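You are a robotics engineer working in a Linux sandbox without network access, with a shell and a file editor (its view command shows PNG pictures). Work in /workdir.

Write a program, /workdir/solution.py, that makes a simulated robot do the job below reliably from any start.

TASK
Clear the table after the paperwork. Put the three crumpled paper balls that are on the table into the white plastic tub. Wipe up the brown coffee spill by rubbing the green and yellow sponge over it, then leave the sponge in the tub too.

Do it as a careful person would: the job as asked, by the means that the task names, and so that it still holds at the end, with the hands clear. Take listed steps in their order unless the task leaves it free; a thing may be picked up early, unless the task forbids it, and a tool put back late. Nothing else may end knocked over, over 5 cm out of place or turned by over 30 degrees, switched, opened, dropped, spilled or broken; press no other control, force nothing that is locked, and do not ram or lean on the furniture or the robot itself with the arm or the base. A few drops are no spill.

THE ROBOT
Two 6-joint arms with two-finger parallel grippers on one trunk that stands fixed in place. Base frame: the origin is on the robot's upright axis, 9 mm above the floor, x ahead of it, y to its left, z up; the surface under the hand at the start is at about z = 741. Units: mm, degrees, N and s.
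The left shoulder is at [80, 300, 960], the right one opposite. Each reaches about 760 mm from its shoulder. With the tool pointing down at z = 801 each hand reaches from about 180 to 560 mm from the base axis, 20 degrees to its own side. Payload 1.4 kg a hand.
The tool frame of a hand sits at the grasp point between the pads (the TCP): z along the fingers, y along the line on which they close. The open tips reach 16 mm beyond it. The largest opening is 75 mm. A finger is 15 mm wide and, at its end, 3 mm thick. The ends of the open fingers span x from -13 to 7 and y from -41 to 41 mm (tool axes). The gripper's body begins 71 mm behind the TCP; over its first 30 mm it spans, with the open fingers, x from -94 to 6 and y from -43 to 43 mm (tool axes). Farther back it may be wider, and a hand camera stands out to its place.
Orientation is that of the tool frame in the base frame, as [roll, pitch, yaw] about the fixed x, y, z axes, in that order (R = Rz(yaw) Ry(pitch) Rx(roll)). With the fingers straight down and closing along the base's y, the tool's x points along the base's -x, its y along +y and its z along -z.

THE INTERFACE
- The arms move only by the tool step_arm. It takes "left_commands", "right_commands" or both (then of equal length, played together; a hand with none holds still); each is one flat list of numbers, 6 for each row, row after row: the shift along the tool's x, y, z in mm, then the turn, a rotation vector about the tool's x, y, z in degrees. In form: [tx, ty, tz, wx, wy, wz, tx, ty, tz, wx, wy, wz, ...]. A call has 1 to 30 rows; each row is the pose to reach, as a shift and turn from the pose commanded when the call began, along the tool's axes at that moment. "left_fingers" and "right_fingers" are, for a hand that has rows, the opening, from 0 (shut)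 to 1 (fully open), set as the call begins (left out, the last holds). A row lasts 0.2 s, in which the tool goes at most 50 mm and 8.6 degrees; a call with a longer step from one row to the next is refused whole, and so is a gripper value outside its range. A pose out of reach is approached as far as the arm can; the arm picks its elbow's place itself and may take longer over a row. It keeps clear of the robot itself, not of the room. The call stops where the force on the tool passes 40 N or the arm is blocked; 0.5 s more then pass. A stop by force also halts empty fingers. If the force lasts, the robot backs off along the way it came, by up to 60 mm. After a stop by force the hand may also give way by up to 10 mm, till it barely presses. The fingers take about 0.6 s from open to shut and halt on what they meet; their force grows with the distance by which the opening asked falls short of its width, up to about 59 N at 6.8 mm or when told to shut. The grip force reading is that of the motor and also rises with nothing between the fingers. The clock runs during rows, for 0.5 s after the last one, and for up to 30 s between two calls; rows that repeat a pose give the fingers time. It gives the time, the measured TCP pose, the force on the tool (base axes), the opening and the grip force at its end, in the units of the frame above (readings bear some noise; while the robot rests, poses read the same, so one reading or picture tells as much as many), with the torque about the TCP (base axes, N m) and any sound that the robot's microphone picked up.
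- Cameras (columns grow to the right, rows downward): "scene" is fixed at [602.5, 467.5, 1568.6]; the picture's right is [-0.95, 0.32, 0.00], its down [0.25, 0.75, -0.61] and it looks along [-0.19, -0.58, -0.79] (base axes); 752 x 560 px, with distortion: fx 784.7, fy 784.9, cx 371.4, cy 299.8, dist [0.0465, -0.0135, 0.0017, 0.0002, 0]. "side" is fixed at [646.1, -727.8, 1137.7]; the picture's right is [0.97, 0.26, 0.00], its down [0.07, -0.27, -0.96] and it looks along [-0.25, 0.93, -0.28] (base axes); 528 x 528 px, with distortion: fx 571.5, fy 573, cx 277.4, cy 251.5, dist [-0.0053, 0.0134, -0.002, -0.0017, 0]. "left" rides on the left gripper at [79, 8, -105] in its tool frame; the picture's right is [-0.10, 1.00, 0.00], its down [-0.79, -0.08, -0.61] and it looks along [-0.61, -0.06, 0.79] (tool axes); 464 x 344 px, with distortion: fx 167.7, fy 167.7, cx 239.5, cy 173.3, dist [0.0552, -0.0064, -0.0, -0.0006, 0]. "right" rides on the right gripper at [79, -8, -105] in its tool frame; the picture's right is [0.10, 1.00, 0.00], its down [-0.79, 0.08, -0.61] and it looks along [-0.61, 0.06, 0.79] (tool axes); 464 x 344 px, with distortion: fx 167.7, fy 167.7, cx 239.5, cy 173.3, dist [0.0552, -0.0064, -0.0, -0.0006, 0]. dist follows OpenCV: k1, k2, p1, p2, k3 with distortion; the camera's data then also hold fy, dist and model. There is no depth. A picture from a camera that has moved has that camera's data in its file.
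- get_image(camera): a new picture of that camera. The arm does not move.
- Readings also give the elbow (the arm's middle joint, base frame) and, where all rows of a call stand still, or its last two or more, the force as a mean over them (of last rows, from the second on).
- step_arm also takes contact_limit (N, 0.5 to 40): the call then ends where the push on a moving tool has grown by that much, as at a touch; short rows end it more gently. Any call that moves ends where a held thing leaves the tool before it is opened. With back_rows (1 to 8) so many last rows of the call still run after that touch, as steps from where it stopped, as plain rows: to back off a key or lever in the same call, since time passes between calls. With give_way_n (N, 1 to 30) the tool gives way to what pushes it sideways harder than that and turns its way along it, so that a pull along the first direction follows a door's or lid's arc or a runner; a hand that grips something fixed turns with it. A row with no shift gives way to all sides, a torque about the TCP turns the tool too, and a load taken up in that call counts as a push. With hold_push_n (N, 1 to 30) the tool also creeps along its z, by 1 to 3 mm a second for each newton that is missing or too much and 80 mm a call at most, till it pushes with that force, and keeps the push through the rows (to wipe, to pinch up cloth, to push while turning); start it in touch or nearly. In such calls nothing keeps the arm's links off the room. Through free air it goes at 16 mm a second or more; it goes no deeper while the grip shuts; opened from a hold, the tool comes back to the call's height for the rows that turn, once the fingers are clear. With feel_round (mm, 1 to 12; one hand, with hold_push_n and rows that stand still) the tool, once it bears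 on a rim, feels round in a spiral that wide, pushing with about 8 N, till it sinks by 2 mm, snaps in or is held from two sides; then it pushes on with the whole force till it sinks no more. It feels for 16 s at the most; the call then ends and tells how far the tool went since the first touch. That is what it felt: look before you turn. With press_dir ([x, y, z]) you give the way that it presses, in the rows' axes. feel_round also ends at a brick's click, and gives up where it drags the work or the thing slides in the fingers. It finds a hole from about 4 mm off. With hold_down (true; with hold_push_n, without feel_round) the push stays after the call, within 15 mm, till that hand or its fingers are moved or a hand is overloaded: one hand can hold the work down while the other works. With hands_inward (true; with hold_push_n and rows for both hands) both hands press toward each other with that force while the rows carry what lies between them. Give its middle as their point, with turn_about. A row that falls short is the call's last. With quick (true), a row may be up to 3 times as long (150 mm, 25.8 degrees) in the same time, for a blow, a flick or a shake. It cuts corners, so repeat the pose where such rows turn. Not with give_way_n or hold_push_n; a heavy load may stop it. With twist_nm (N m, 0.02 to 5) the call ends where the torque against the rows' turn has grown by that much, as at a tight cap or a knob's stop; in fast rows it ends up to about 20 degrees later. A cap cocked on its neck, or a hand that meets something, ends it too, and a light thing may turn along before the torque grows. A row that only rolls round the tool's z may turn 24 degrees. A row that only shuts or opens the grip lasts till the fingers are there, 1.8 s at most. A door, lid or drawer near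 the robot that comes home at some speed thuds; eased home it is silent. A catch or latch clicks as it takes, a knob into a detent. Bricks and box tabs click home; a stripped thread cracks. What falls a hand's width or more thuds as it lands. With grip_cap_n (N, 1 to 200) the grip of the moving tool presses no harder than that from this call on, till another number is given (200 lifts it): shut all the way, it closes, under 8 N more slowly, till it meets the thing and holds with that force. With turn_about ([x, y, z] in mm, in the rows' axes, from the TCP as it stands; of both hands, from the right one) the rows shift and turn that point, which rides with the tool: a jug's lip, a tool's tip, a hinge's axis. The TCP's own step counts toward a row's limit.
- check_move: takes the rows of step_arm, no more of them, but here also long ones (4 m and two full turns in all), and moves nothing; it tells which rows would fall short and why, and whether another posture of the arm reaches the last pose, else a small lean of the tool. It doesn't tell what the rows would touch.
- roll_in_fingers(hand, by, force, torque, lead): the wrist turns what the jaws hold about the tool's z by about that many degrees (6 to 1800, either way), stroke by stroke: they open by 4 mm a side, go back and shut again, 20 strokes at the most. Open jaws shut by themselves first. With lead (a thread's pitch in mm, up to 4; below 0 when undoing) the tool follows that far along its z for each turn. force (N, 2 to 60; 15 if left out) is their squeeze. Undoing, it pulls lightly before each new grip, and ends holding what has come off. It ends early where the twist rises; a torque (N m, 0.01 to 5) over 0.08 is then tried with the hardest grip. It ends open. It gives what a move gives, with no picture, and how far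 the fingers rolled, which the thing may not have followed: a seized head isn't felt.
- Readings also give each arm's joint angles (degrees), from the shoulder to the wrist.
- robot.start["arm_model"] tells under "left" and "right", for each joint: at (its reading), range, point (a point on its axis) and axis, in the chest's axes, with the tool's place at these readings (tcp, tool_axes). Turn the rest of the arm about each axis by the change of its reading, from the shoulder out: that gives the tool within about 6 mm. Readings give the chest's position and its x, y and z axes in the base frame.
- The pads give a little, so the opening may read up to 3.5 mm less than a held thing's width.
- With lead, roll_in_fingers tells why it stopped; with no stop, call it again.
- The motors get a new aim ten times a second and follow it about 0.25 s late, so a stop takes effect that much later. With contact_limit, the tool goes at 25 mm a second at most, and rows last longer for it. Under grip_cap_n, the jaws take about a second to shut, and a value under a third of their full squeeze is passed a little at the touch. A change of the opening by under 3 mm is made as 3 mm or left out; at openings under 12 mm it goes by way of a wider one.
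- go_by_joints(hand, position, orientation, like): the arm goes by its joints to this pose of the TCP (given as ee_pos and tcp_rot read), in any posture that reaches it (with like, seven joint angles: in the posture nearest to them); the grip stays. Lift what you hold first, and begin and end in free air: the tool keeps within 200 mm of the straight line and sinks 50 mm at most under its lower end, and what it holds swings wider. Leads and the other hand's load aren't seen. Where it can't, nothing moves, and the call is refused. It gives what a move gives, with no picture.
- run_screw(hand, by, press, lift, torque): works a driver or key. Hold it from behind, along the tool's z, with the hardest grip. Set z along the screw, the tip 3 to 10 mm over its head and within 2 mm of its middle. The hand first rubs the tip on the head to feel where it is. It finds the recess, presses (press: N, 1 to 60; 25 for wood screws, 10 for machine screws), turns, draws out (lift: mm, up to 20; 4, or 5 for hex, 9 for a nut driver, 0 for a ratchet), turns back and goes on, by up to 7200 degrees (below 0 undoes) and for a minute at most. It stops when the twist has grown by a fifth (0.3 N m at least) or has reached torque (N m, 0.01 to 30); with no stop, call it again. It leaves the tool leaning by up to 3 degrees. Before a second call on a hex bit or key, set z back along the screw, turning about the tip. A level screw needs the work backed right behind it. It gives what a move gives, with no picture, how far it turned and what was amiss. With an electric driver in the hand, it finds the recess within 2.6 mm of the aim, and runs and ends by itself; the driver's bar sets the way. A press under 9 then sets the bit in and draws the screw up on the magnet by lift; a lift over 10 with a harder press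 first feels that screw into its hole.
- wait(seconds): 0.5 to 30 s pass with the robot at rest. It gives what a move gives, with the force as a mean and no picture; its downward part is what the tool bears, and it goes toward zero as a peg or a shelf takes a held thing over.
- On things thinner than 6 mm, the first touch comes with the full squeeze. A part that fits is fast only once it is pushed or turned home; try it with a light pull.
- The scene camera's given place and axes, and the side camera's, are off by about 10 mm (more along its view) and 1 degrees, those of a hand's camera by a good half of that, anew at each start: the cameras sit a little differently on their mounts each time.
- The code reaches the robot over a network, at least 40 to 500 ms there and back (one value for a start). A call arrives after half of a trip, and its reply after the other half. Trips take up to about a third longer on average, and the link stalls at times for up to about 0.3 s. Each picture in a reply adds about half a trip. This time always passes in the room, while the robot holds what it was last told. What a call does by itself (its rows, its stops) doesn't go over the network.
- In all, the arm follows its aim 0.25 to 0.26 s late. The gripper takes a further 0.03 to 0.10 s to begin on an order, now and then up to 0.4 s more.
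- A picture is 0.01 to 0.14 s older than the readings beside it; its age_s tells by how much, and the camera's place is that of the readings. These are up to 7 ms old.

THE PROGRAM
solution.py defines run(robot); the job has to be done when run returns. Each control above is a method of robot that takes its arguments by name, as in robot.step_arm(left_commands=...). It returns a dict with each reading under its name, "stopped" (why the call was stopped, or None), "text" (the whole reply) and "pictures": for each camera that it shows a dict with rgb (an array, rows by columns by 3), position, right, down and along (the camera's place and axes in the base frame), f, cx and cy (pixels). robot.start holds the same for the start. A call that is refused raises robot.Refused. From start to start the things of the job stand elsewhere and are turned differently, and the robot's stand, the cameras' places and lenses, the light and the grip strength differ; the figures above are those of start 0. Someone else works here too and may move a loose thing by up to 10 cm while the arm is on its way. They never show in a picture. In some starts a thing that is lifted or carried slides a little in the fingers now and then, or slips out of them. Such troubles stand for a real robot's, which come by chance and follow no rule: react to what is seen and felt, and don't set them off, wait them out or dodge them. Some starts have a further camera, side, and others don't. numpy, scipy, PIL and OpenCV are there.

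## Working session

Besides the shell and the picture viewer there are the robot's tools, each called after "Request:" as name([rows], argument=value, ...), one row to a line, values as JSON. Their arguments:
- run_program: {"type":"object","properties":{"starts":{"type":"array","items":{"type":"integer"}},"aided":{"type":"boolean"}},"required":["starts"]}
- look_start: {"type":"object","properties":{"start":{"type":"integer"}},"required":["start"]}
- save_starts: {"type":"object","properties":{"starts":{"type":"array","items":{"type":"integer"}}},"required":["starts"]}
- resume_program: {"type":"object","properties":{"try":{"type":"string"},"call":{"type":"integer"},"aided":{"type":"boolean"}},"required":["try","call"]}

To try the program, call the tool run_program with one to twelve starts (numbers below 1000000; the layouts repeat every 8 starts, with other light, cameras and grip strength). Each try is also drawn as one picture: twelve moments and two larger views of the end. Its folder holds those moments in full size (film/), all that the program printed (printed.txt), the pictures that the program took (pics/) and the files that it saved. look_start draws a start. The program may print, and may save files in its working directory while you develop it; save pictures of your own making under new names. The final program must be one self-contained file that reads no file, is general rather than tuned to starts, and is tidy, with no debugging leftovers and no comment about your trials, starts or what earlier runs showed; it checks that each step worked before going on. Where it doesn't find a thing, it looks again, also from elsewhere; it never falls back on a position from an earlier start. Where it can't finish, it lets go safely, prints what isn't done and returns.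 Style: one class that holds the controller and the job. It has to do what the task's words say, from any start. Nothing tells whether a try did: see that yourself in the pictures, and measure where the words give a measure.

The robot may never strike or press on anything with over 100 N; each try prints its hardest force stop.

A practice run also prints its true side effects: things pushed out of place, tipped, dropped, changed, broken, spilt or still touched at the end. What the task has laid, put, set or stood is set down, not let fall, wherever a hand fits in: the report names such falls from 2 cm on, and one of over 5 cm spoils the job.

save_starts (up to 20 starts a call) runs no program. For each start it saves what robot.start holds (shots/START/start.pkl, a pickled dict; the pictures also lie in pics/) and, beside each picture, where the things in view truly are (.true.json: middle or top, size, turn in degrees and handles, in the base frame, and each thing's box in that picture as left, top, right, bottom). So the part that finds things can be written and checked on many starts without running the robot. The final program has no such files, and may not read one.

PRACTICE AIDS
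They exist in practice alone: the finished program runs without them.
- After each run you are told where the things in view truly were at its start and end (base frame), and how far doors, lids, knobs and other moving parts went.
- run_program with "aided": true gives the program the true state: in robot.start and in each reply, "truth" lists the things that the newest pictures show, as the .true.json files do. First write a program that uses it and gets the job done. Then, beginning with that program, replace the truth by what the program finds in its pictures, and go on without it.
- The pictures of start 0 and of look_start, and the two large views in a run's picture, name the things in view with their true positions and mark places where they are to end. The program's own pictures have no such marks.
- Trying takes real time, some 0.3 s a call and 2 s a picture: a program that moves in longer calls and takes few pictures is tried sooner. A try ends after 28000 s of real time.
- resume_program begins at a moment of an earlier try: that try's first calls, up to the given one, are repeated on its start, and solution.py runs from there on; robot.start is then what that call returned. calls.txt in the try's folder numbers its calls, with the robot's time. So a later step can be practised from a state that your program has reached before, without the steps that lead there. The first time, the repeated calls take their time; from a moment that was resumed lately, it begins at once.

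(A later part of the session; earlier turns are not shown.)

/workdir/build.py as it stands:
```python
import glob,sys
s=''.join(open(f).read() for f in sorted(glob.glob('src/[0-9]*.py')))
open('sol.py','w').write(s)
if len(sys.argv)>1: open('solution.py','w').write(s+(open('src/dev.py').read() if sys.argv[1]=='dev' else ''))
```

View /workdir/v/a.png

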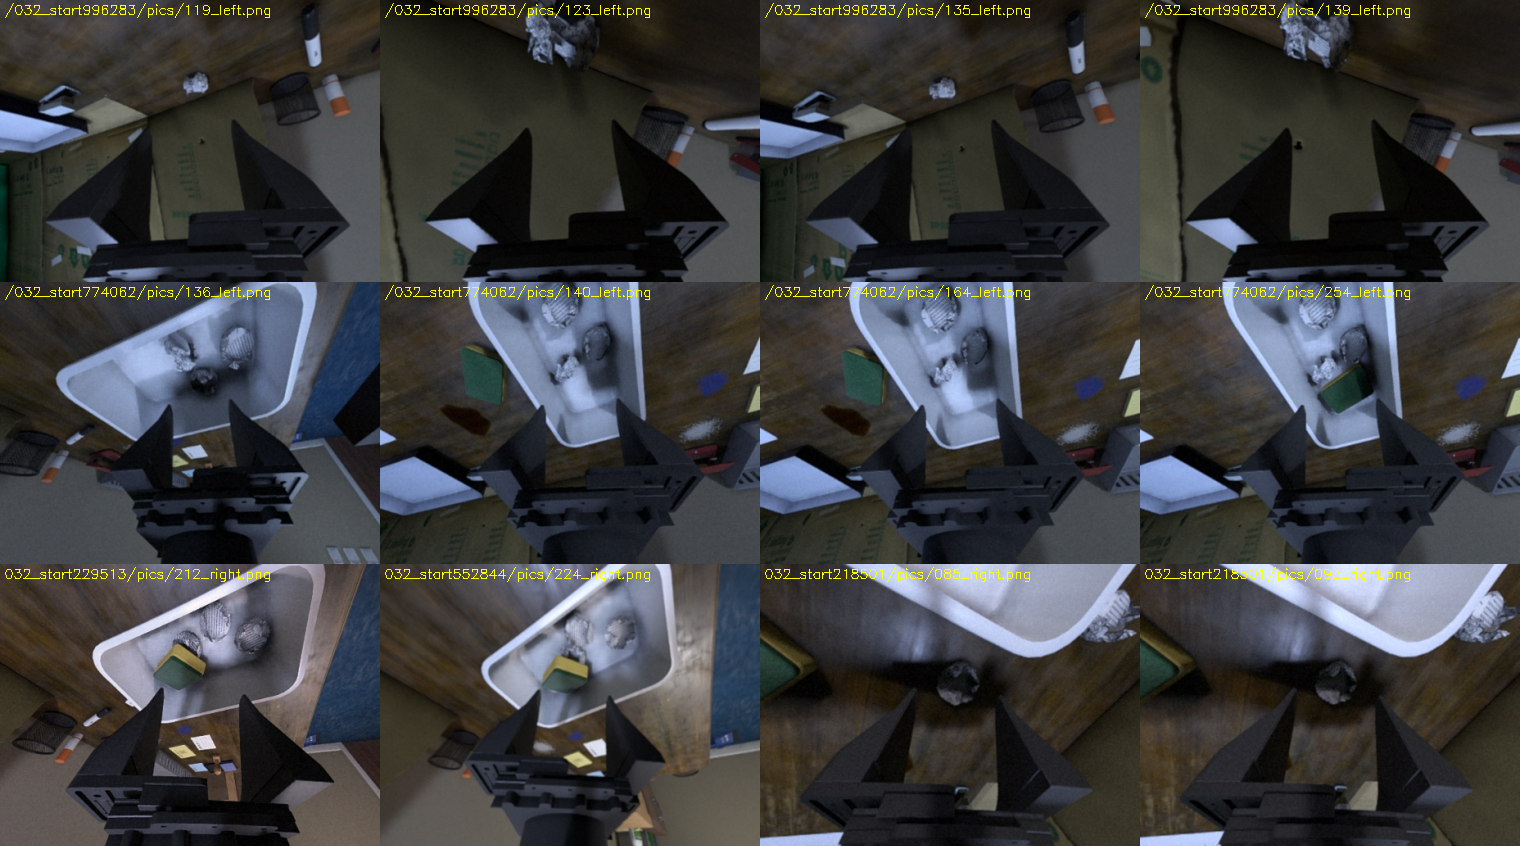

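Request:
run_program(starts=[140728,251833,362946,474059,585164,696277,807382,918495,129602,240715,351820,462937])

```text
start 140728: the program ran to its end; ended at 408 s after 184 calls; force stops 1, the hardest at 40 N; side effects: none; picture: runs/033_start140728/film.png
truly, at the start (base frame, mm): paper ball middle [610.0, -200.0, 762.0], turned -171.0 degrees; white tub middle [460.0, 64.0, 792.0], turned -176.0 degrees; paper ball middle [565.0, -95.0, 762.0], turned -83.0 degrees; paper ball middle [715.0, 25.0, 762.0], turned -58.0 degrees; sponge middle [425.0, -96.0, 758.0]; loose job slip middle [552.0, 431.0, 742.0], its own corners [[514.0, 482.0, 742.0], [517.0, 377.0, 742.0], [591.0, 380.0, 742.0], [587.0, 485.0, 742.0]], 100% lying open; rubber stamp middle [528.0, 560.0, 781.0], turned -96.0 degrees; stapler arm middle [704.0, -343.0, 782.0], turned to -0.0 degrees (shut 0.0, open 5.0); staple magazine middle [703.0, -327.0, 766.0], slid to 0.0 (shut 0.0, open 60.0); staple carrier middle [704.0, -344.0, 770.0], turned to -0.0 degrees (shut 0.0, open 10.0); slip pad middle [655.0, 468.0, 746.0], turned -81.0 degrees; eraser middle [662.0, 143.0, 747.0], turned -156.0 degrees; stapler middle [704.0, -344.0, 750.0], turned -177.0 degrees; third printed page middle [414.0, -665.0, 742.0], its own corners [[511.0, -481.0, 742.0], [295.0, -494.0, 742.0], [317.0, -849.0, 745.0], [532.0, -836.0, 743.0]], 100% lying open; second printed page middle [416.0, -667.0, 742.0], its own corners [[515.0, -483.0, 742.0], [299.0, -494.0, 742.0], [317.0, -850.0, 746.0], [533.0, -839.0, 744.0]], 100% lying open; first printed page middle [415.0, -668.0, 743.0], its own corners [[513.0, -484.0, 742.0], [298.0, -496.0, 742.0], [317.0, -851.0, 746.0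], [533.0, -840.0, 744.0]], 100% lying open
truly, at the end (base frame, mm): paper ball middle [435.0, 23.0, 765.0], turned -110.0 degrees; white tub middle [461.0, 60.0, 792.0], turned -176.0 degrees; paper ball middle [376.0, 63.0, 764.0], turned -87.0 degrees; paper ball middle [452.0, 72.0, 769.0], turned -121.0 degrees; sponge middle [529.0, 70.0, 761.0]
truly, parts that move: stapler arm turns from 0 (shut) to 5 (open) degrees: -0 at the start, -0 to -0 on the way, -0 at the end; staple magazine slides from 0 (shut) to 60 (open) mm: 0 at the start, 0 to 0 on the way, 0 at the end; staple carrier turns from 0 (shut) to 10 (open) degrees: -0 at the start, -0 to -0 on the way, -0 at the end; punch lever turns from 0 (shut) to 17 (open) degrees: -0 at the start, -0 to -0 on the way, -0 at the end; punch pins slides from 0 (shut) to 9 (open) mm: -0 at the start, -0 to -0 on the way, -0 at the end
The desk is cleared.

start 251833: the program ran to its end; ended at 419 s after 192 calls; force stops 0; side effects: none; picture: runs/033_start251833/film.png
truly, at the start (base frame, mm): paper ball middle [654.0, -5.0, 768.0], turned -13.0 degrees; white tub middle [402.0, 252.0, 798.0], turned -173.0 degrees; paper ball middle [578.0, 18.0, 769.0], turned -176.0 degrees; paper ball middle [743.0, 232.0, 768.0], turned 147.0 degrees; sponge middle [458.0, 92.0, 764.0]; third printed page middle [391.0, -479.0, 748.0], its own corners [[479.0, -290.0, 748.0], [264.0, -313.0, 748.0], [302.0, -667.0, 751.0], [517.0, -644.0, 750.0]], 100% lying open; second printed page middle [393.0, -480.0, 748.0], its own corners [[483.0, -292.0, 748.0], [268.0, -313.0, 748.0], [303.0, -667.0, 752.0], [518.0, -647.0, 750.0]], 100% lying open; first printed page middle [392.0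, -481.0, 749.0], its own corners [[482.0, -293.0, 749.0], [267.0, -315.0, 749.0], [303.0, -669.0, 752.0], [518.0, -647.0, 750.0]], 100% lying open; eraser middle [601.0, 340.0, 754.0], turned -153.0 degrees; stapler arm middle [665.0, -143.0, 788.0], turned to -0.0 degrees (shut 0.0, open 5.0); cardboard tray middle [671.0, -420.0, 773.0], turned -173.0 degrees; staple carrier middle [665.0, -144.0, 776.0], turned to -0.0 degrees (shut 0.0, open 10.0); stapler middle [665.0, -144.0, 756.0], turned -174.0 degrees; staple magazine middle [664.0, -127.0, 772.0], slid to 0.0 (shut 0.0, open 60.0); loose job slip middle [477.0, 623.0, 748.0], its own corners [[436.0, 672.0, 748.0], [445.0, 568.0, 748.0], [518.0, 574.0, 748.0], [510.0, 678.0, 748.0]], 100% lying open; marker pen middle [757.0, 384.0, 757.0], turned -158.0 degrees
truly, at the end (base frame, mm): paper ball middle [376.0, 292.0, 771.0], turned -54.0 degrees; white tub middle [406.0, 257.0, 798.0], turned -173.0 degrees; paper ball middle [322.0, 249.0, 771.0], turned -153.0 degrees; paper ball middle [384.0, 224.0, 771.0], turned -125.0 degrees; sponge middle [461.0, 264.0, 767.0]
truly, parts that move: stapler arm turns from 0 (shut) to 5 (open) degrees: -0 at the start, -0 to -0 on the way, -0 at the end; staple carrier turns from 0 (shut) to 10 (open) degrees: -0 at the start, -0 to -0 on the way, -0 at the end; staple magazine slides from 0 (shut) to 60 (open) mm: 0 at the start, 0 to 0 on the way, 0 at the end; punch lever turns from 0 (shut) to 17 (open) degrees: -0 at the start, -0 to -0 on the way, -0 at the end; punch pins slides from 0 (shut) to 9 (open) mm: -0 at the start, -0 to -0 on the way, -0 at the end
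The desk is cleared.

start 362946: the program ran to its end; ended at 412 s after 190 calls; force stops 0; side effects: none; picture: runs/033_start362946/film.png
truly, at the start (base frame, mm): paper ball middle [530.0, -46.0, 765.0], turned 120.0 degrees; white tub middle [354.0, 214.0, 795.0], turned -174.0 degrees; paper ball middle [569.0, 178.0, 765.0], turned -92.0 degrees; paper ball middle [574.0, 101.0, 765.0], turned -98.0 degrees; sponge middle [289.0, -77.0, 761.0]; eraser middle [554.0, 299.0, 750.0], turned -154.0 degrees; stapler arm middle [611.0, -185.0, 785.0], turned to -0.0 degrees (shut 0.0, open 5.0); staple carrier middle [611.0, -186.0, 773.0], turned to -0.0 degrees (shut 0.0, open 10.0); third printed page middle [331.0, -516.0, 745.0], its own corners [[422.0, -329.0, 745.0], [207.0, -349.0, 745.0], [240.0, -703.0, 748.0], [455.0, -684.0, 746.0]], 100% lying open; second printed page middle [333.0, -518.0, 745.0], its own corners [[427.0, -332.0, 745.0], [211.0, -349.0, 745.0], [240.0, -704.0, 749.0], [456.0, -686.0, 747.0]], 100% lying open; first printed page middle [333.0, -519.0, 746.0], its own corners [[425.0, -332.0, 745.0], [210.0, -351.0, 745.0], [240.0, -706.0, 749.0], [456.0, -687.0, 747.0]], 100% lying open; staple magazine middle [609.0, -169.0, 769.0], slid to 0.0 (shut 0.0, open 60.0); stapler middle [611.0, -186.0, 753.0], turned -175.0 degrees; cardboard tray middle [612.0, -462.0, 770.0], turned -174.0 degrees; loose job slip middle [435.0, 584.0, 745.0], its own corners [[394.0, 634.0, 745.0], [401.0, 529.0, 745.0], [475.0, 534.0, 745.0], [468.0, 639.0, 745.0]], 100% lying open; marker pen middle [710.0, 340.0, 754.0], turned -159.0 degrees
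truly, at the end (base frame, mm): paper ball middle [331.0, 244.0, 768.0], turned 75.0 degrees; white tub middle [353.0, 211.0, 795.0], turned -174.0 degrees; paper ball middle [324.0, 187.0, 767.0], turned -57.0 degrees; paper ball middle [267.0, 205.0, 768.0], turned -106.0 degrees; sponge middle [398.0, 219.0, 764.0]; third printed page middle [331.0, -516.0, 745.0], its own corners [[422.0, -329.0, 745.0], [207.0, -349.0, 745.0], [240.0, -703.0, 748.0], [455.0, -684.0, 746.0]], 100% lying open; first printed page middle [333.0, -519.0, 746.0], its own corners [[425.0, -332.0, 745.0], [210.0, -351.0, 745.0], [240.0, -706.0, 749.0], [456.0, -687.0, 747.0]], 100% lying open; second printed page middle [333.0, -518.0, 745.0], its own corners [[427.0, -332.0, 745.0], [211.0, -349.0, 745.0], [240.0, -704.0, 749.0], [456.0, -686.0, 747.0]], 100% lying open
truly, parts that move: stapler arm turns from 0 (shut) to 5 (open) degrees: -0 at the start, -0 to -0 on the way, -0 at the end; staple carrier turns from 0 (shut) to 10 (open) degrees: -0 at the start, -0 to -0 on the way, -0 at the end; staple magazine slides from 0 (shut) to 60 (open) mm: 0 at the start, 0 to 0 on the way, 0 at the end; punch lever turns from 0 (shut) to 17 (open) degrees: -0 at the start, -0 to -0 on the way, -0 at the end; punch pins slides from 0 (shut) to 9 (open) mm: -0 at the start, -0 to -0 on the way, -0 at the end
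The desk is cleared.

start 474059: the program ran to its end; ended at 469 s after 222 calls; force stops 0; side effects: none; picture: runs/033_start474059/film.png
truly, at the start (base frame, mm): paper ball middle [674.0, -147.0, 765.0], turned -117.0 degrees; white tub middle [347.0, 87.0, 794.0], turned -178.0 degrees; paper ball middle [455.0, -85.0, 765.0], turned -16.0 degrees; paper ball middle [690.0, -24.0, 764.0], turned 67.0 degrees; sponge middle [264.0, -83.0, 761.0]; stapler arm middle [578.0, -328.0, 784.0], turned to -0.0 degrees (shut 0.0, open 5.0); loose job slip middle [452.0, 451.0, 745.0], its own corners [[415.0, 504.0, 744.0], [415.0, 399.0, 744.0], [489.0, 399.0, 744.0], [489.0, 504.0, 745.0]], 100% lying open; staple carrier middle [578.0, -328.0, 772.0], turned to -0.0 degrees (shut 0.0, open 10.0); staple magazine middle [578.0, -312.0, 768.0], slid to 0.0 (shut 0.0, open 60.0); stapler middle [578.0, -329.0, 752.0], turned -178.0 degrees; eraser middle [552.0, 160.0, 750.0], turned -158.0 degrees; slip pad middle [556.0, 485.0, 748.0], turned -83.0 degrees; rubber stamp middle [432.0, 581.0, 783.0], turned -98.0 degrees; marker pen middle [711.0, 190.0, 753.0], turned -163.0 degrees; cardboard tray middle [562.0, -604.0, 769.0], turned -178.0 degrees; punch lever middle [756.0, 351.0, 799.0], turned to -0.0 degrees (shut 0.0, open 17.0)
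truly, at the end (base frame, mm): paper ball middle [329.0, 52.0, 768.0], turned -38.0 degrees; white tub middle [348.0, 93.0, 794.0], turned -179.0 degrees; paper ball middle [261.0, 92.0, 767.0], turned -47.0 degrees; paper ball middle [327.0, 95.0, 773.0], turned 0.0 degrees; sponge middle [405.0, 90.0, 764.0]; third printed page middle [278.0, -640.0, 744.0], its own corners [[381.0, -459.0, 744.0], [165.0, -465.0, 744.0], [175.0, -821.0, 748.0], [390.0, -815.0, 746.0]], 100% lying open; first printed page middle [279.0, -643.0, 745.0], its own corners [[383.0, -463.0, 745.0], [167.0, -467.0, 745.0], [175.0, -823.0, 749.0], [391.0, -818.0, 747.0]], 100% lying open; second printed page middle [280.0, -642.0, 745.0], its own corners [[385.0, -462.0, 745.0], [169.0, -466.0, 745.0], [175.0, -821.0, 748.0], [391.0, -818.0, 746.0]], 100% lying open
truly, parts that move: stapler arm turns from 0 (shut) to 5 (open) degrees: -0 at the start, -0 to -0 on the way, -0 at the end; staple carrier turns from 0 (shut) to 10 (open) degrees: -0 at the start, -0 to -0 on the way, -0 at the end; staple magazine slides from 0 (shut) to 60 (open) mm: 0 at the start, 0 to 0 on the way, 0 at the end; punch lever turns from 0 (shut) to 17 (open) degrees: -0 at the start, -0 to -0 on the way, -0 at the end; punch pins slides from 0 (shut) to 9 (open) mm: -0 at the start, -0 to -0 on the way, -0 at the end
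The desk is cleared.

start 585164: the program ran to its end; ended at 395 s after 196 calls; force stops 0; side effects: none; picture: runs/033_start585164/film.png
truly, at the start (base frame, mm): paper ball middle [316.0, -602.0, 764.0], turned 66.0 degrees; white tub middle [440.0, -201.0, 793.0], turned 141.0 degrees; paper ball middle [388.0, -433.0, 764.0], turned -2.0 degrees; paper ball middle [680.0, -457.0, 763.0], turned 121.0 degrees; sponge middle [228.0, -294.0, 760.0]; stapler arm middle [341.0, -665.0, 783.0], turned to -0.0 degrees (shut 0.0, open 5.0); staple carrier middle [340.0, -666.0, 771.0], turned to -0.0 degrees (shut 0.0, open 10.0); staple magazine middle [351.0, -653.0, 767.0], slid to 0.0 (shut 0.0, open 60.0); stapler middle [340.0, -666.0, 751.0], turned 140.0 degrees; cardboard tray middle [146.0, -863.0, 768.0], turned 141.0 degrees; second printed page middle [-90.0, -705.0, 744.0], its own corners [[107.0, -639.0, 744.0], [-58.0, -499.0, 744.0], [-288.0, -771.0, 747.0], [-123.0, -911.0, 745.0]], 100% lying open; third printed page middle [-91.0, -702.0, 743.0], its own corners [[105.0, -634.0, 743.0], [-61.0, -496.0, 743.0], [-288.0, -771.0, 747.0], [-122.0, -908.0, 745.0]], 100% lying open; first printed page middle [-92.0, -705.0, 744.0], its own corners [[105.0, -638.0, 744.0], [-61.0, -500.0, 744.0], [-289.0, -773.0, 748.0], [-123.0, -911.0, 746.0]], 100% lying open
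truly, at the end (base frame, mm): paper ball middle [420.0, -202.0, 767.0], turned 171.0 degrees; white tub middle [445.0, -201.0, 793.0], turned 142.0 degrees; paper ball middle [384.0, -153.0, 767.0], turned -5.0 degrees; paper ball middle [475.0, -237.0, 766.0], turned 99.0 degrees; sponge middle [498.0, -224.0, 789.0]; third printed page middle [-91.0, -702.0, 743.0], its own corners [[105.0, -634.0, 743.0], [-61.0, -496.0, 743.0], [-288.0, -771.0, 747.0], [-122.0, -908.0, 745.0]], 100% lying open; second printed page middle [-90.0, -705.0, 744.0], its own corners [[107.0, -639.0, 744.0], [-58.0, -499.0, 744.0], [-288.0, -771.0, 747.0], [-123.0, -911.0, 745.0]], 100% lying open; first printed page middle [-92.0, -705.0, 744.0], its own corners [[105.0, -638.0, 744.0], [-61.0, -500.0, 744.0], [-289.0, -773.0, 748.0], [-123.0, -911.0, 746.0]], 100% lying open
truly, parts that move: stapler arm turns from 0 (shut) to 5 (open) degrees: -0 at the start, -0 to -0 on the way, -0 at the end; staple carrier turns from 0 (shut) to 10 (open) degrees: -0 at the start, -0 to -0 on the way, -0 at the end; staple magazine slides from 0 (shut) to 60 (open) mm: 0 at the start, 0 to 0 on the way, 0 at the end; punch lever turns from 0 (shut) to 17 (open) degrees: -0 at the start, -0 to -0 on the way, -0 at the end; punch pins slides from 0 (shut) to 9 (open) mm: -0 at the start, -0 to -0 on the way, -0 at the end
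The desk is cleared.

start 696277: the program ran to its end; ended at 388 s after 175 calls; force stops 0; side effects: none; picture: runs/033_start696277/film.png
truly, at the start (base frame, mm): paper ball middle [532.0, -83.0, 779.0], turned -138.0 degrees; white tub middle [378.0, 158.0, 808.0], turned -177.0 degrees; paper ball middle [485.0, 26.0, 779.0], turned -110.0 degrees; paper ball middle [620.0, 168.0, 778.0], turned -175.0 degrees; sponge middle [289.0, -42.0, 775.0]; eraser middle [582.0, 234.0, 764.0], turned -157.0 degrees; stapler arm middle [616.0, -253.0, 798.0], turned to -0.0 degrees (shut 0.0, open 5.0); staple carrier middle [616.0, -253.0, 786.0], turned to -0.0 degrees (shut 0.0, open 10.0); staple magazine middle [615.0, -237.0, 782.0], slid to 0.0 (shut 0.0, open 60.0); stapler middle [616.0, -254.0, 766.0], turned -177.0 degrees; loose job slip middle [476.0, 524.0, 759.0], its own corners [[438.0, 576.0, 758.0], [440.0, 471.0, 758.0], [514.0, 472.0, 758.0], [512.0, 577.0, 759.0]], 100% lying open; third printed page middle [321.0, -570.0, 758.0], its own corners [[421.0, -388.0, 758.0], [205.0, -397.0, 758.0], [221.0, -753.0, 762.0], [437.0, -743.0, 760.0]], 100% lying open; second printed page middle [323.0, -572.0, 759.0], its own corners [[425.0, -390.0, 759.0], [209.0, -397.0, 759.0], [222.0, -753.0, 762.0], [437.0, -746.0, 760.0]], 100% lying open; first printed page middle [322.0, -573.0, 759.0], its own corners [[423.0, -391.0, 759.0], [207.0, -399.0, 759.0], [222.0, -755.0, 763.0], [437.0, -746.0, 761.0]], 100% lying open; cardboard tray middle [605.0, -529.0, 783.0], turned -177.0 degrees; slip pad middle [580.0, 559.0, 762.0], turned -82.0 degrees
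truly, at the end (base frame, mm): paper ball middle [357.0, 130.0, 782.0], turned -71.0 degrees; white tub middle [373.0, 158.0, 808.0], turned -177.0 degrees; paper ball middle [289.0, 148.0, 782.0], turned -28.0 degrees; paper ball middle [349.0, 193.0, 781.0], turned 154.0 degrees; sponge middle [428.0, 156.0, 778.0]; third printed page middle [321.0, -570.0, 758.0], its own corners [[421.0, -388.0, 758.0], [205.0, -397.0, 758.0], [221.0, -753.0, 762.0], [437.0, -743.0, 760.0]], 100% lying open; first printed page middle [322.0, -573.0, 759.0], its own corners [[423.0, -391.0, 759.0], [207.0, -399.0, 759.0], [222.0, -755.0, 763.0], [437.0, -746.0, 761.0]], 100% lying open; second printed page middle [323.0, -572.0, 759.0], its own corners [[425.0, -390.0, 759.0], [209.0, -397.0, 759.0], [222.0, -753.0, 762.0], [437.0, -746.0, 760.0]], 100% lying open
truly, parts that move: stapler arm turns from 0 (shut) to 5 (open) degrees: -0 at the start, -0 to -0 on the way, -0 at the end; staple carrier turns from 0 (shut) to 10 (open) degrees: -0 at the start, -0 to -0 on the way, -0 at the end; staple magazine slides from 0 (shut) to 60 (open) mm: 0 at the start, 0 to 0 on the way, 0 at the end; punch lever turns from 0 (shut) to 17 (open) degrees: -0 at the start, -0 to -0 on the way, -0 at the end; punch pins slides from 0 (shut) to 9 (open) mm: -0 at the start, -0 to -0 on the way, -0 at the end
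The desk is cleared.

start 807382: the program ran to its end; ended at 506 s after 224 calls; force stops 0; side effects: none; picture: runs/033_start807382/film.png
truly, at the start (base frame, mm): paper ball middle [662.0, -24.0, 763.0], turned 160.0 degrees; white tub middle [433.0, 224.0, 792.0], turned -177.0 degrees; paper ball middle [713.0, 71.0, 763.0], turned -124.0 degrees; paper ball middle [538.0, 78.0, 762.0], turned 145.0 degrees; sponge middle [403.0, 40.0, 759.0]; third printed page middle [379.0, -505.0, 742.0], its own corners [[478.0, -322.0, 742.0], [262.0, -332.0, 742.0], [280.0, -688.0, 746.0], [495.0, -677.0, 744.0]], 100% lying open; second printed page middle [381.0, -506.0, 743.0], its own corners [[482.0, -324.0, 743.0], [267.0, -332.0, 743.0], [280.0, -688.0, 746.0], [496.0, -680.0, 744.0]], 100% lying open; first printed page middle [380.0, -507.0, 743.0], its own corners [[481.0, -325.0, 743.0], [265.0, -334.0, 743.0], [280.0, -690.0, 747.0], [496.0, -680.0, 745.0]], 100% lying open; eraser middle [637.0, 301.0, 748.0], turned -157.0 degrees; stapler arm middle [673.0, -186.0, 782.0], turned to -0.0 degrees (shut 0.0, open 5.0); staple carrier middle [673.0, -187.0, 770.0], turned to -0.0 degrees (shut 0.0, open 10.0); stapler middle [673.0, -187.0, 750.0], turned -177.0 degrees; staple magazine middle [672.0, -170.0, 766.0], slid to 0.0 (shut 0.0, open 60.0); cardboard tray middle [662.0, -463.0, 767.0], turned -177.0 degrees; loose job slip middle [530.0, 590.0, 743.0], its own corners [[492.0, 642.0, 742.0], [494.0, 537.0, 742.0], [568.0, 538.0, 742.0], [566.0, 643.0, 743.0]], 100% lying open; marker pen middle [795.0, 335.0, 751.0], turned -162.0 degrees
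truly, at the end (base frame, mm): paper ball middle [405.0, 263.0, 767.0], turned 131.0 degrees; white tub middle [433.0, 224.0, 792.0], turned -177.0 degrees; paper ball middle [412.0, 185.0, 766.0], turned -26.0 degrees; paper ball middle [345.0, 223.0, 765.0], turned -80.0 degrees; sponge middle [489.0, 228.0, 762.0]
truly, parts that move: stapler arm turns from 0 (shut) to 5 (open) degrees: -0 at the start, -0 to -0 on the way, -0 at the end; staple carrier turns from 0 (shut) to 10 (open) degrees: -0 at the start, -0 to -0 on the way, -0 at the end; staple magazine slides from 0 (shut) to 60 (open) mm: 0 at the start, 0 to 0 on the way, 0 at the end; punch lever turns from 0 (shut) to 17 (open) degrees: -0 at the start, -0 to -0 on the way, -0 at the end; punch pins slides from 0 (shut) to 9 (open) mm: -0 at the start, -0 to -0 on the way, -0 at the end
The desk is cleared.

start 918495: the program ran to its end; ended at 403 s after 189 calls; force stops 0; side effects: none; picture: runs/033_start918495/film.png
truly, at the start (base frame, mm): paper ball middle [671.0, -72.0, 780.0], turned 173.0 degrees; white tub middle [393.0, 151.0, 810.0], turned -174.0 degrees; paper ball middle [668.0, 15.0, 780.0], turned -98.0 degrees; paper ball middle [736.0, 98.0, 780.0], turned -162.0 degrees; sponge middle [486.0, -20.0, 776.0]; eraser middle [592.0, 239.0, 765.0], turned -154.0 degrees; loose job slip middle [471.0, 522.0, 760.0], its own corners [[430.0, 572.0, 760.0], [438.0, 467.0, 760.0], [512.0, 473.0, 760.0], [504.0, 577.0, 760.0]], 100% lying open; stapler arm middle [654.0, -245.0, 800.0], turned to -0.0 degrees (shut 0.0, open 5.0); staple carrier middle [654.0, -246.0, 788.0], turned to -0.0 degrees (shut 0.0, open 10.0); staple magazine middle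 [652.0, -230.0, 784.0], slid to 0.0 (shut 0.0, open 60.0); stapler middle [654.0, -247.0, 768.0], turned -174.0 degrees; third printed page middle [376.0, -579.0, 760.0], its own corners [[466.0, -391.0, 760.0], [251.0, -413.0, 760.0], [287.0, -767.0, 763.0], [502.0, -745.0, 761.0]], 100% lying open; second printed page middle [379.0, -580.0, 760.0], its own corners [[471.0, -393.0, 760.0], [255.0, -413.0, 760.0], [287.0, -767.0, 764.0], [502.0, -748.0, 762.0]], 100% lying open; first printed page middle [378.0, -581.0, 761.0], its own corners [[469.0, -394.0, 760.0], [254.0, -414.0, 760.0], [288.0, -769.0, 764.0], [503.0, -748.0, 762.0]], 100% lying open; slip pad middle [573.0, 563.0, 764.0], turned -79.0 degrees; cardboard tray middle [657.0, -522.0, 785.0], turned -174.0 degrees
truly, at the end (base frame, mm): paper ball middle [313.0, 133.0, 783.0], turned 156.0 degrees; white tub middle [396.0, 146.0, 810.0], turned -173.0 degrees; paper ball middle [370.0, 179.0, 783.0], turned -101.0 degrees; paper ball middle [374.0, 110.0, 783.0], turned -100.0 degrees; sponge middle [446.0, 144.0, 779.0]; third printed page middle [376.0, -579.0, 760.0], its own corners [[466.0, -391.0, 760.0], [251.0, -413.0, 760.0], [287.0, -767.0, 763.0], [502.0, -745.0, 761.0]], 100% lying open; first printed page middle [378.0, -581.0, 761.0], its own corners [[469.0, -394.0, 760.0], [254.0, -414.0, 760.0], [288.0, -769.0, 764.0], [503.0, -748.0, 762.0]], 100% lying open; second printed page middle [379.0, -580.0, 760.0], its own corners [[471.0, -393.0, 760.0], [255.0, -413.0, 760.0], [287.0, -767.0, 764.0], [502.0, -748.0, 762.0]], 100% lying open
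truly, parts that move: stapler arm turns from 0 (shut) to 5 (open) degrees: -0 at the start, -0 to -0 on the way, -0 at the end; staple carrier turns from 0 (shut) to 10 (open) degrees: -0 at the start, -0 to -0 on the way, -0 at the end; staple magazine slides from 0 (shut) to 60 (open) mm: 0 at the start, 0 to 0 on the way, 0 at the end; punch lever turns from 0 (shut) to 17 (open) degrees: -0 at the start, -0 to -0 on the way, -0 at the end; punch pins slides from 0 (shut) to 9 (open) mm: -0 at the start, -0 to -0 on the way, -0 at the end
The desk is cleared.

start 129602: the program ran to its end; ended at 454 s after 199 calls; force stops 0; side effects: none; picture: runs/033_start129602/film.png
truly, at the start (base frame, mm): paper ball middle [535.0, -96.0, 779.0], turned 120.0 degrees; white tub middle [359.0, 164.0, 809.0], turned -174.0 degrees; paper ball middle [573.0, 129.0, 780.0], turned -92.0 degrees; paper ball middle [579.0, 51.0, 779.0], turned -98.0 degrees; sponge middle [294.0, -127.0, 775.0]; eraser middle [559.0, 249.0, 765.0], turned -154.0 degrees; stapler arm middle [616.0, -235.0, 799.0], turned to -0.0 degrees (shut 0.0, open 5.0); staple carrier middle [616.0, -236.0, 787.0], turned to -0.0 degrees (shut 0.0, open 10.0); staple magazine middle [614.0, -219.0, 783.0], slid to 0.0 (shut 0.0, open 60.0); stapler middle [616.0, -236.0, 767.0], turned -175.0 degrees; loose job slip middle [440.0, 534.0, 760.0], its own corners [[399.0, 584.0, 759.0], [406.0, 479.0, 759.0], [480.0, 484.0, 759.0], [473.0, 589.0, 759.0]], 100% lying open; third printed page middle [336.0, -566.0, 759.0], its own corners [[427.0, -379.0, 759.0], [212.0, -399.0, 759.0], [245.0, -753.0, 763.0], [460.0, -734.0, 761.0]], 100% lying open; second printed page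 middle [338.0, -568.0, 760.0], its own corners [[432.0, -381.0, 760.0], [216.0, -399.0, 760.0], [245.0, -754.0, 763.0], [461.0, -736.0, 761.0]], 100% lying open; first printed page middle [338.0, -569.0, 760.0], its own corners [[430.0, -382.0, 760.0], [215.0, -401.0, 760.0], [245.0, -755.0, 764.0], [461.0, -737.0, 762.0]], 100% lying open; cardboard tray middle [617.0, -512.0, 784.0], turned -174.0 degrees; slip pad middle [541.0, 574.0, 763.0], turned -79.0 degrees
truly, at the end (base frame, mm): paper ball middle [340.0, 137.0, 782.0], turned -163.0 degrees; white tub middle [359.0, 164.0, 809.0], turned -174.0 degrees; paper ball middle [334.0, 190.0, 782.0], turned 147.0 degrees; paper ball middle [272.0, 154.0, 783.0], turned -95.0 degrees; sponge middle [405.0, 171.0, 778.0]; third printed page middle [336.0, -566.0, 759.0], its own corners [[427.0, -379.0, 759.0], [212.0, -399.0, 759.0], [245.0, -753.0, 763.0], [460.0, -734.0, 761.0]], 100% lying open; first printed page middle [338.0, -569.0, 760.0], its own corners [[430.0, -382.0, 760.0], [215.0, -401.0, 760.0], [245.0, -755.0, 764.0], [461.0, -737.0, 762.0]], 100% lying open; second printed page middle [338.0, -568.0, 760.0], its own corners [[432.0, -381.0, 760.0], [216.0, -399.0, 760.0], [245.0, -754.0, 763.0], [461.0, -736.0, 761.0]], 100% lying open
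truly, parts that move: stapler arm turns from 0 (shut) to 5 (open) degrees: -0 at the start, -0 to -0 on the way, -0 at the end; staple carrier turns from 0 (shut) to 10 (open) degrees: -0 at the start, -0 to -0 on the way, -0 at the end; staple magazine slides from 0 (shut) to 60 (open) mm: 0 at the start, 0 to 0 on the way, 0 at the end; punch lever turns from 0 (shut) to 17 (open) degrees: -0 at the start, -0 to -0 on the way, -0 at the end; punch pins slides from 0 (shut) to 9 (open) mm: -0 at the start, -0 to -0 on the way, -0 at the end
The desk is cleared.

start 240715: the program ran to its end; ended at 387 s after 177 calls; force stops 0; side effects: none; picture: runs/033_start240715/film.png
truly, at the start (base frame, mm): paper ball middle [722.0, -96.0, 774.0], turned -117.0 degrees; white tub middle [395.0, 139.0, 804.0], turned -178.0 degrees; paper ball middle [503.0, -33.0, 774.0], turned -16.0 degrees; paper ball middle [738.0, 28.0, 774.0], turned 67.0 degrees; sponge middle [312.0, -31.0, 770.0]; stapler arm middle [626.0, -276.0, 794.0], turned to -0.0 degrees (shut 0.0, open 5.0); staple carrier middle [626.0, -277.0, 782.0], turned to -0.0 degrees (shut 0.0, open 10.0); staple magazine middle [626.0, -260.0, 778.0], slid to 0.0 (shut 0.0, open 60.0); eraser middle [601.0, 211.0, 759.0], turned -158.0 degrees; loose job slip middle [500.0, 503.0, 754.0], its own corners [[463.0, 555.0, 754.0], [463.0, 450.0, 754.0], [537.0, 450.0, 754.0], [537.0, 555.0, 754.0]], 100% lying open; stapler middle [626.0, -277.0, 762.0], turned -178.0 degrees; third printed page middle [326.0, -588.0, 754.0], its own corners [[429.0, -408.0, 754.0], [213.0, -413.0, 754.0], [223.0, -769.0, 757.0], [439.0, -763.0, 755.0]], 100% lying open; second printed page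 middle [328.0, -590.0, 754.0], its own corners [[433.0, -410.0, 754.0], [217.0, -414.0, 754.0], [223.0, -770.0, 758.0], [439.0, -766.0, 756.0]], 100% lying open; first printed page middle [327.0, -591.0, 755.0], its own corners [[431.0, -411.0, 754.0], [215.0, -416.0, 754.0], [223.0, -771.0, 758.0], [439.0, -767.0, 756.0]], 100% lying open; slip pad middle [604.0, 537.0, 758.0], turned -83.0 degrees; cardboard tray middle [610.0, -553.0, 779.0], turned -178.0 degrees
truly, at the end (base frame, mm): paper ball middle [367.0, 100.0, 777.0], turned -34.0 degrees; white tub middle [389.0, 141.0, 804.0], turned -178.0 degrees; paper ball middle [305.0, 138.0, 777.0], turned -6.0 degrees; paper ball middle [369.0, 174.0, 777.0], turned -51.0 degrees; sponge middle [444.0, 138.0, 773.0]; third printed page middle [326.0, -588.0, 754.0], its own corners [[429.0, -408.0, 754.0], [213.0, -413.0, 754.0], [223.0, -769.0, 757.0], [439.0, -763.0, 755.0]], 100% lying open; first printed page middle [327.0, -591.0, 755.0], its own corners [[431.0, -411.0, 754.0], [215.0, -416.0, 754.0], [223.0, -771.0, 758.0], [439.0, -767.0, 756.0]], 100% lying open; second printed page middle [328.0, -590.0, 754.0], its own corners [[433.0, -410.0, 754.0], [217.0, -414.0, 754.0], [223.0, -770.0, 758.0], [439.0, -766.0, 756.0]], 100% lying open
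truly, parts that move: stapler arm turns from 0 (shut) to 5 (open) degrees: -0 at the start, -0 to -0 on the way, -0 at the end; staple carrier turns from 0 (shut) to 10 (open) degrees: -0 at the start, -0 to -0 on the way, -0 at the end; staple magazine slides from 0 (shut) to 60 (open) mm: 0 at the start, 0 to 0 on the way, 0 at the end; punch lever turns from 0 (shut) to 17 (open) degrees: -0 at the start, -0 to -0 on the way, -0 at the end; punch pins slides from 0 (shut) to 9 (open) mm: -0 at the start, -0 to -0 on the way, -0 at the end
The desk is cleared.

start 351820: the program ran to its end; ended at 514 s after 210 calls; force stops 0; side effects: none; picture: runs/033_start351820/film.png
truly, at the start (base frame, mm): paper ball middle [549.0, -213.0, 775.0], turned 111.0 degrees; white tub middle [354.0, 159.0, 804.0], turned -174.0 degrees; paper ball middle [481.0, -42.0, 775.0], turned 43.0 degrees; paper ball middle [705.0, 148.0, 774.0], turned 166.0 degrees; sponge middle [270.0, -57.0, 771.0]; eraser middle [553.0, 245.0, 760.0], turned -154.0 degrees; stapler arm middle [612.0, -240.0, 794.0], turned to -0.0 degrees (shut 0.0, open 5.0); staple carrier middle [612.0, -240.0, 782.0], turned to -0.0 degrees (shut 0.0, open 10.0); staple magazine middle [610.0, -224.0, 778.0], slid to 0.0 (shut 0.0, open 60.0); stapler middle [612.0, -241.0, 762.0], turned -175.0 degrees; loose job slip middle [434.0, 529.0, 755.0], its own corners [[393.0, 579.0, 755.0], [400.0, 474.0, 755.0], [474.0, 479.0, 755.0], [467.0, 584.0, 755.0]], 100% lying open; third printed page middle [333.0, -572.0, 755.0], its own corners [[423.0, -384.0, 755.0], [208.0, -404.0, 755.0], [242.0, -759.0, 758.0], [457.0, -739.0, 756.0]], 100% lying open; second printed page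 middle [335.0, -573.0, 755.0], its own corners [[428.0, -386.0, 755.0], [213.0, -404.0, 755.0], [243.0, -759.0, 758.0], [458.0, -741.0, 757.0]], 100% lying open; first printed page middle [334.0, -574.0, 755.0], its own corners [[426.0, -387.0, 755.0], [211.0, -406.0, 755.0], [243.0, -761.0, 759.0], [458.0, -742.0, 757.0]], 100% lying open; cardboard tray middle [614.0, -517.0, 779.0], turned -174.0 degrees; slip pad middle [535.0, 570.0, 758.0], turned -79.0 degrees
truly, at the end (base frame, mm): paper ball middle [336.0, 128.0, 778.0], turned -127.0 degrees; white tub middle [354.0, 159.0, 805.0], turned -174.0 degrees; paper ball middle [267.0, 144.0, 777.0], turned 58.0 degrees; paper ball middle [336.0, 192.0, 777.0], turned 65.0 degrees; sponge middle [412.0, 166.0, 774.0]; third printed page middle [333.0, -572.0, 755.0], its own corners [[423.0, -384.0, 755.0], [208.0, -404.0, 755.0], [242.0, -759.0, 758.0], [457.0, -739.0, 756.0]], 100% lying open; first printed page middle [334.0, -574.0, 755.0], its own corners [[426.0, -387.0, 755.0], [211.0, -406.0, 755.0], [243.0, -761.0, 759.0], [458.0, -742.0, 757.0]], 100% lying open; second printed page middle [335.0, -573.0, 755.0], its own corners [[428.0, -386.0, 755.0], [213.0, -404.0, 755.0], [243.0, -759.0, 758.0], [458.0, -741.0, 757.0]], 100% lying open
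truly, parts that move: stapler arm turns from 0 (shut) to 5 (open) degrees: -0 at the start, -0 to -0 on the way, -0 at the end; staple carrier turns from 0 (shut) to 10 (open) degrees: -0 at the start, -0 to -0 on the way, -0 at the end; staple magazine slides from 0 (shut) to 60 (open) mm: 0 at the start, 0 to 0 on the way, 0 at the end; punch lever turns from 0 (shut) to 17 (open) degrees: -0 at the start, -0 to -0 on the way, -0 at the end; punch pins slides from 0 (shut) to 9 (open) mm: -0 at the start, -0 to -0 on the way, -0 at the end
The desk is cleared.

start 462937: the program ran to its end; ended at 448 s after 192 calls; force stops 0; side effects: none; picture: runs/033_start462937/film.png
truly, at the start (base frame, mm): paper ball middle [654.0, -5.0, 770.0], turned -13.0 degrees; white tub middle [402.0, 252.0, 800.0], turned -173.0 degrees; paper ball middle [578.0, 18.0, 771.0], turned -176.0 degrees; paper ball middle [743.0, 232.0, 770.0], turned 147.0 degrees; sponge middle [458.0, 92.0, 766.0]; third printed page middle [391.0, -479.0, 750.0], its own corners [[479.0, -290.0, 750.0], [264.0, -313.0, 750.0], [302.0, -667.0, 754.0], [517.0, -644.0, 752.0]], 100% lying open; second printed page middle [393.0, -480.0, 751.0], its own corners [[483.0, -292.0, 751.0], [268.0, -313.0, 751.0], [303.0, -667.0, 754.0], [518.0, -647.0, 752.0]], 100% lying open; first printed page middle [392.0, -481.0, 751.0], its own corners [[482.0, -293.0, 751.0], [267.0, -315.0, 751.0], [303.0, -669.0, 755.0], [518.0, -647.0, 753.0]], 100% lying open; eraser middle [601.0, 340.0, 756.0], turned -153.0 degrees; cardboard tray middle [671.0, -420.0, 775.0], turned -173.0 degrees; stapler arm middle [665.0, -143.0, 790.0], turned to -0.0 degrees (shut 0.0, open 5.0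); staple carrier middle [665.0, -144.0, 778.0], turned to -0.0 degrees (shut 0.0, open 10.0); stapler middle [665.0, -144.0, 758.0], turned -174.0 degrees; staple magazine middle [664.0, -127.0, 774.0], slid to 0.0 (shut 0.0, open 60.0); loose job slip middle [477.0, 623.0, 751.0], its own corners [[436.0, 672.0, 750.0], [445.0, 568.0, 750.0], [518.0, 574.0, 750.0], [510.0, 678.0, 750.0]], 100% lying open; marker pen middle [757.0, 384.0, 759.0], turned -158.0 degrees
truly, at the end (base frame, mm): paper ball middle [372.0, 272.0, 775.0], turned -34.0 degrees; white tub middle [402.0, 250.0, 800.0], turned -173.0 degrees; paper ball middle [318.0, 244.0, 773.0], turned -157.0 degrees; paper ball middle [381.0, 212.0, 773.0], turned -132.0 degrees; sponge middle [454.0, 259.0, 769.0]
truly, parts that move: stapler arm turns from 0 (shut) to 5 (open) degrees: -0 at the start, -0 to -0 on the way, -0 at the end; staple carrier turns from 0 (shut) to 10 (open) degrees: -0 at the start, -0 to -0 on the way, -0 at the end; staple magazine slides from 0 (shut) to 60 (open) mm: 0 at the start, 0 to 0 on the way, 0 at the end; punch lever turns from 0 (shut) to 17 (open) degrees: -0 at the start, -0 to -0 on the way, -0 at the end; punch pins slides from 0 (shut) to 9 (open) mm: -0 at the start, -0 to -0 on the way, -0 at the end
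The desk is cleared.
```

```bash
cd /workdir; ./seq 033; python t42.py 033 | tr '\n' ' '; grep -v 'step_arm$\|get_image$' runs/033_start140728/calls.txt | cut -c1-300
```

```text
129602 042R 049Ls 054L 065Ls 068Ls 075L 077L 085Rs 089R 100Rs 103Rs 109R 112R 118Ls 122L 133Ls 136Ls 142L 144L 148Ls 155Rs 159R 181R 183R 190R 192R 199Ls 203L 213Ls 216Ls 222L 224L 227Ls 
140728 042R 048Rs 052R 064Rs 067Rs 074R 076R 080Rs 084R 095Rs 098Rs 104R 107R 110Rs 114R 128Rs 131Rs 137R 139R 146Ls 152Rs 156R 175R 177R 189R 191R 193Rs 196Rs 202R 204R 210Ls 
240715 042R 049Ls 053L 065Ls 068Ls 075L 077L 085Rs 089R 100Rs 103Rs 109R 112R 119Ls 123L 133Ls 136Ls 142L 144L 148Ls 155Rs 159R 181R 183R 185Rs 188Rs 194R 196R 202Ls 
251833 042R 049Ls 053L 065Ls 068Ls 075L 077L 081Ls 085L 096Ls 099Ls 105L 108L 111Ls 115L 126Ls 129Ls 135L 137L 141Ls 147Rs 151R 173R 175R 182R 184R 191Ls 195L 205Ls 208Ls 214L 216L 219Ls 
351820 042R 049Ls 053L 065Ls 068Ls 075L 077L 083Rs 087R 098Rs 101Rs 107R 110R 116Ls 120L 132Ls 136L 146Ls 149Ls 155L 157L 161Ls 168Rs 172R 192R 195R 201R 203R 207Rs 211R 221Rs 224Rs 230R 232R 238Ls 
362946 042R 048Ls 052L 064Ls 067Ls 074L 076L 080Ls 084L 095Ls 098Ls 104L 107L 110Ls 114L 125Ls 128Ls 134L 136L 140Ls 146Rs 150R 171R 173R 180R 182R 189Ls 193L 203Ls 206Ls 212L 214L 217Ls 
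462937 042R 049Ls 053L 065Ls 068Ls 075L 077L 081Ls 085L 096Ls 099Ls 105L 108L 111Ls 115L 126Ls 129Ls 135L 137L 141Ls 147Rs 151R 173R 175R 182R 184R 191Ls 195L 205Ls 208Ls 214L 216L 219Ls 
474059 043R 049Rs 053R 065Rs 068Rs 075R 077R 081Rs 085R 096Rs 099Rs 105R 108R 116Ls 120L 130Ls 133Ls 139L 141L 145Ls 148Ls 159Ls 166Rs 170R 192R 194R 201R 203R 206Rs 210R 220Rs 223Rs 229R 231R 237Ls 240Ls 250Ls 
585164 042R 048Rs 052R 064Rs 067Rs 074R 076R 080Rs 084R 095Rs 098Rs 104R 107R 110Rs 114R 125Rs 128Rs 134R 136R 140Rs 143Rs 147R 167R 169R 181R 183R 189R 192R 195Rs 199R 209Rs 212Rs 218R 220R 223Rs 
696277 042R 049Ls 054L 065Ls 068Ls 075L 077L 083Rs 087R 098Rs 101Rs 107R 110R 116Ls 120L 130Ls 133Ls 139L 141L 145Ls 152Rs 156R 178R 180R 182Rs 185Rs 191R 193R 199Ls 
807382 042R 048Ls 053L 065Ls 068Ls 075L 077L 081Ls 085L 096Ls 099Ls 105L 108L 111Ls 115L 125Ls 128Ls 134L 136L 140Lss d 146L 148L 150L 155R 157R 159R 164Ls 170Rs 174R 196R 198R 208R 210R 216R 219R 226Ls 230L 240Ls 243Ls 249L 251L 254Ls 
918495 042R 049Rs 053R 065Rs 068Rs 075R 077R 081Rs 085R 103Ls 107L 118Ls 121Ls 127L 129L 133Ls 137L 147Ls 150Ls 156L 158L 162Ls 169Rs 173R 195R 197R 199Rs 202Rs 208R 210R 216Ls 
start129602 wipes 1 start140728 wipes 2 start240715 wipes 1 start251833 wipes 1 start351820 wipes 1 start362946 wipes 1 start462937 wipes 1 start474059 wipes 1 start585164 wipes 2 start696277 wipes 1 start807382 wipes 2 start918495 wipes 1 
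```

View /workdir/v/a.png

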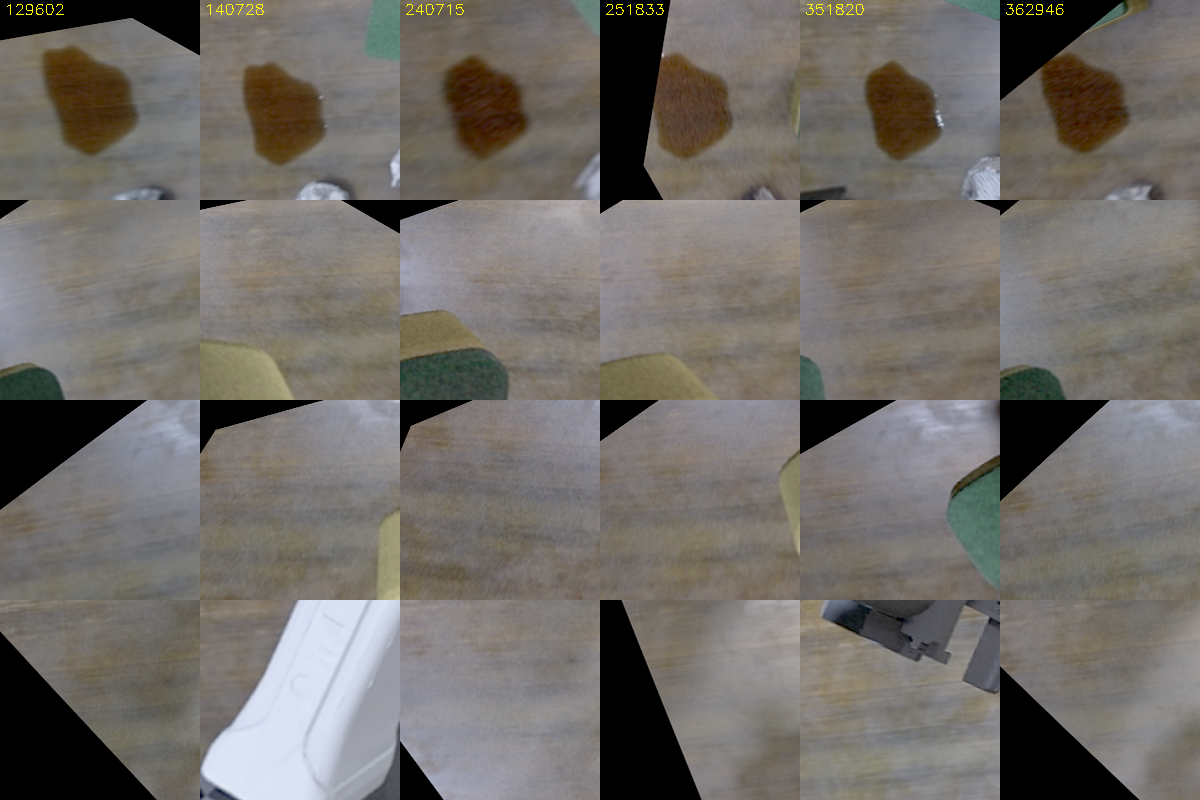

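View /workdir/v/b.png

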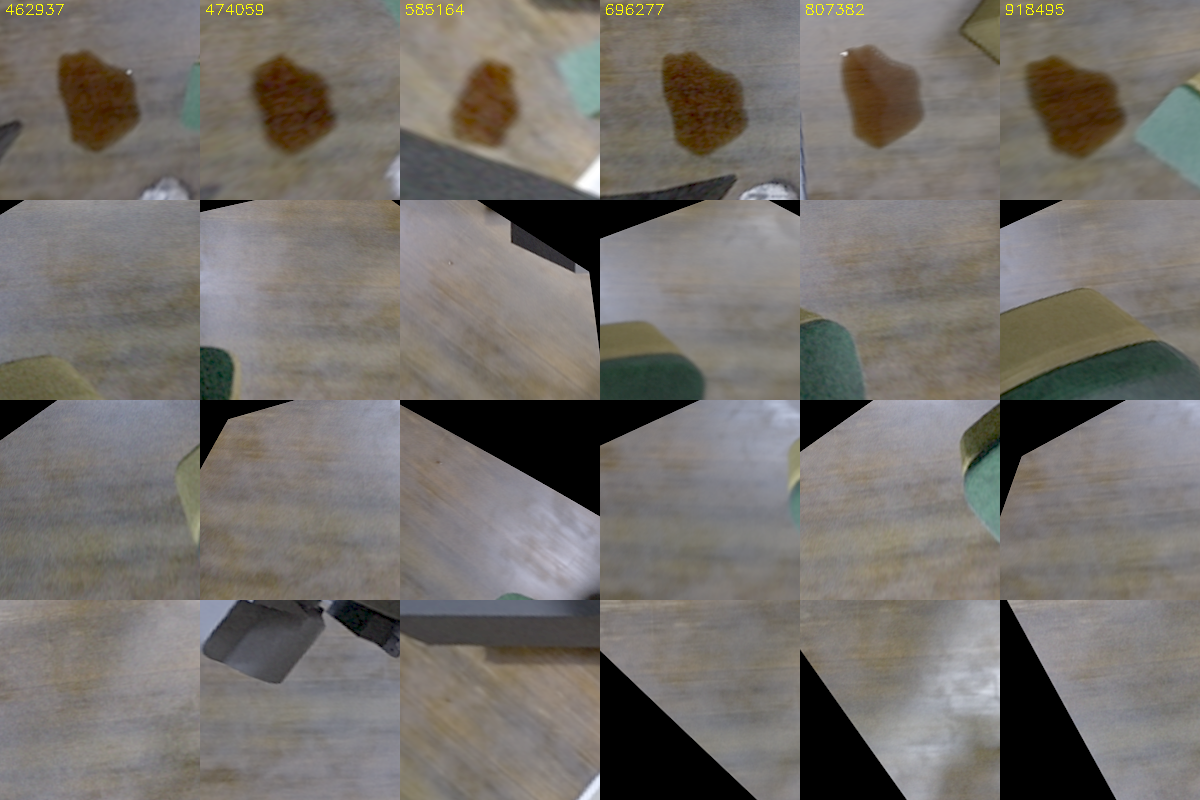

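```bash
cd /workdir && sed -n 136,160p runs/033_start140728/calls.txt | tr '\n' ';'; python build.py dev
```

```text
136 294.0 s step_arm;137 298.8 s step_arm;138 300.9 s step_arm;139 302.7 s step_arm;140 306.8 s step_arm;141 309.5 s step_arm;142 310.9 s step_arm;143 312.8 s step_arm;144 319.5 s step_arm;145 320.6 s step_arm;146 322.8 s step_arm;147 324.5 s step_arm;148 327.2 s step_arm;149 327.4 s get_image;150 331.1 s step_arm;151 331.2 s get_image;152 334.5 s step_arm;153 337.4 s step_arm;154 339.1 s step_arm;155 341.0 s step_arm;156 347.6 s step_arm;157 351.3 s step_arm;158 353.5 s step_arm;159 355.8 s step_arm;160 358.2 s step_arm;
```

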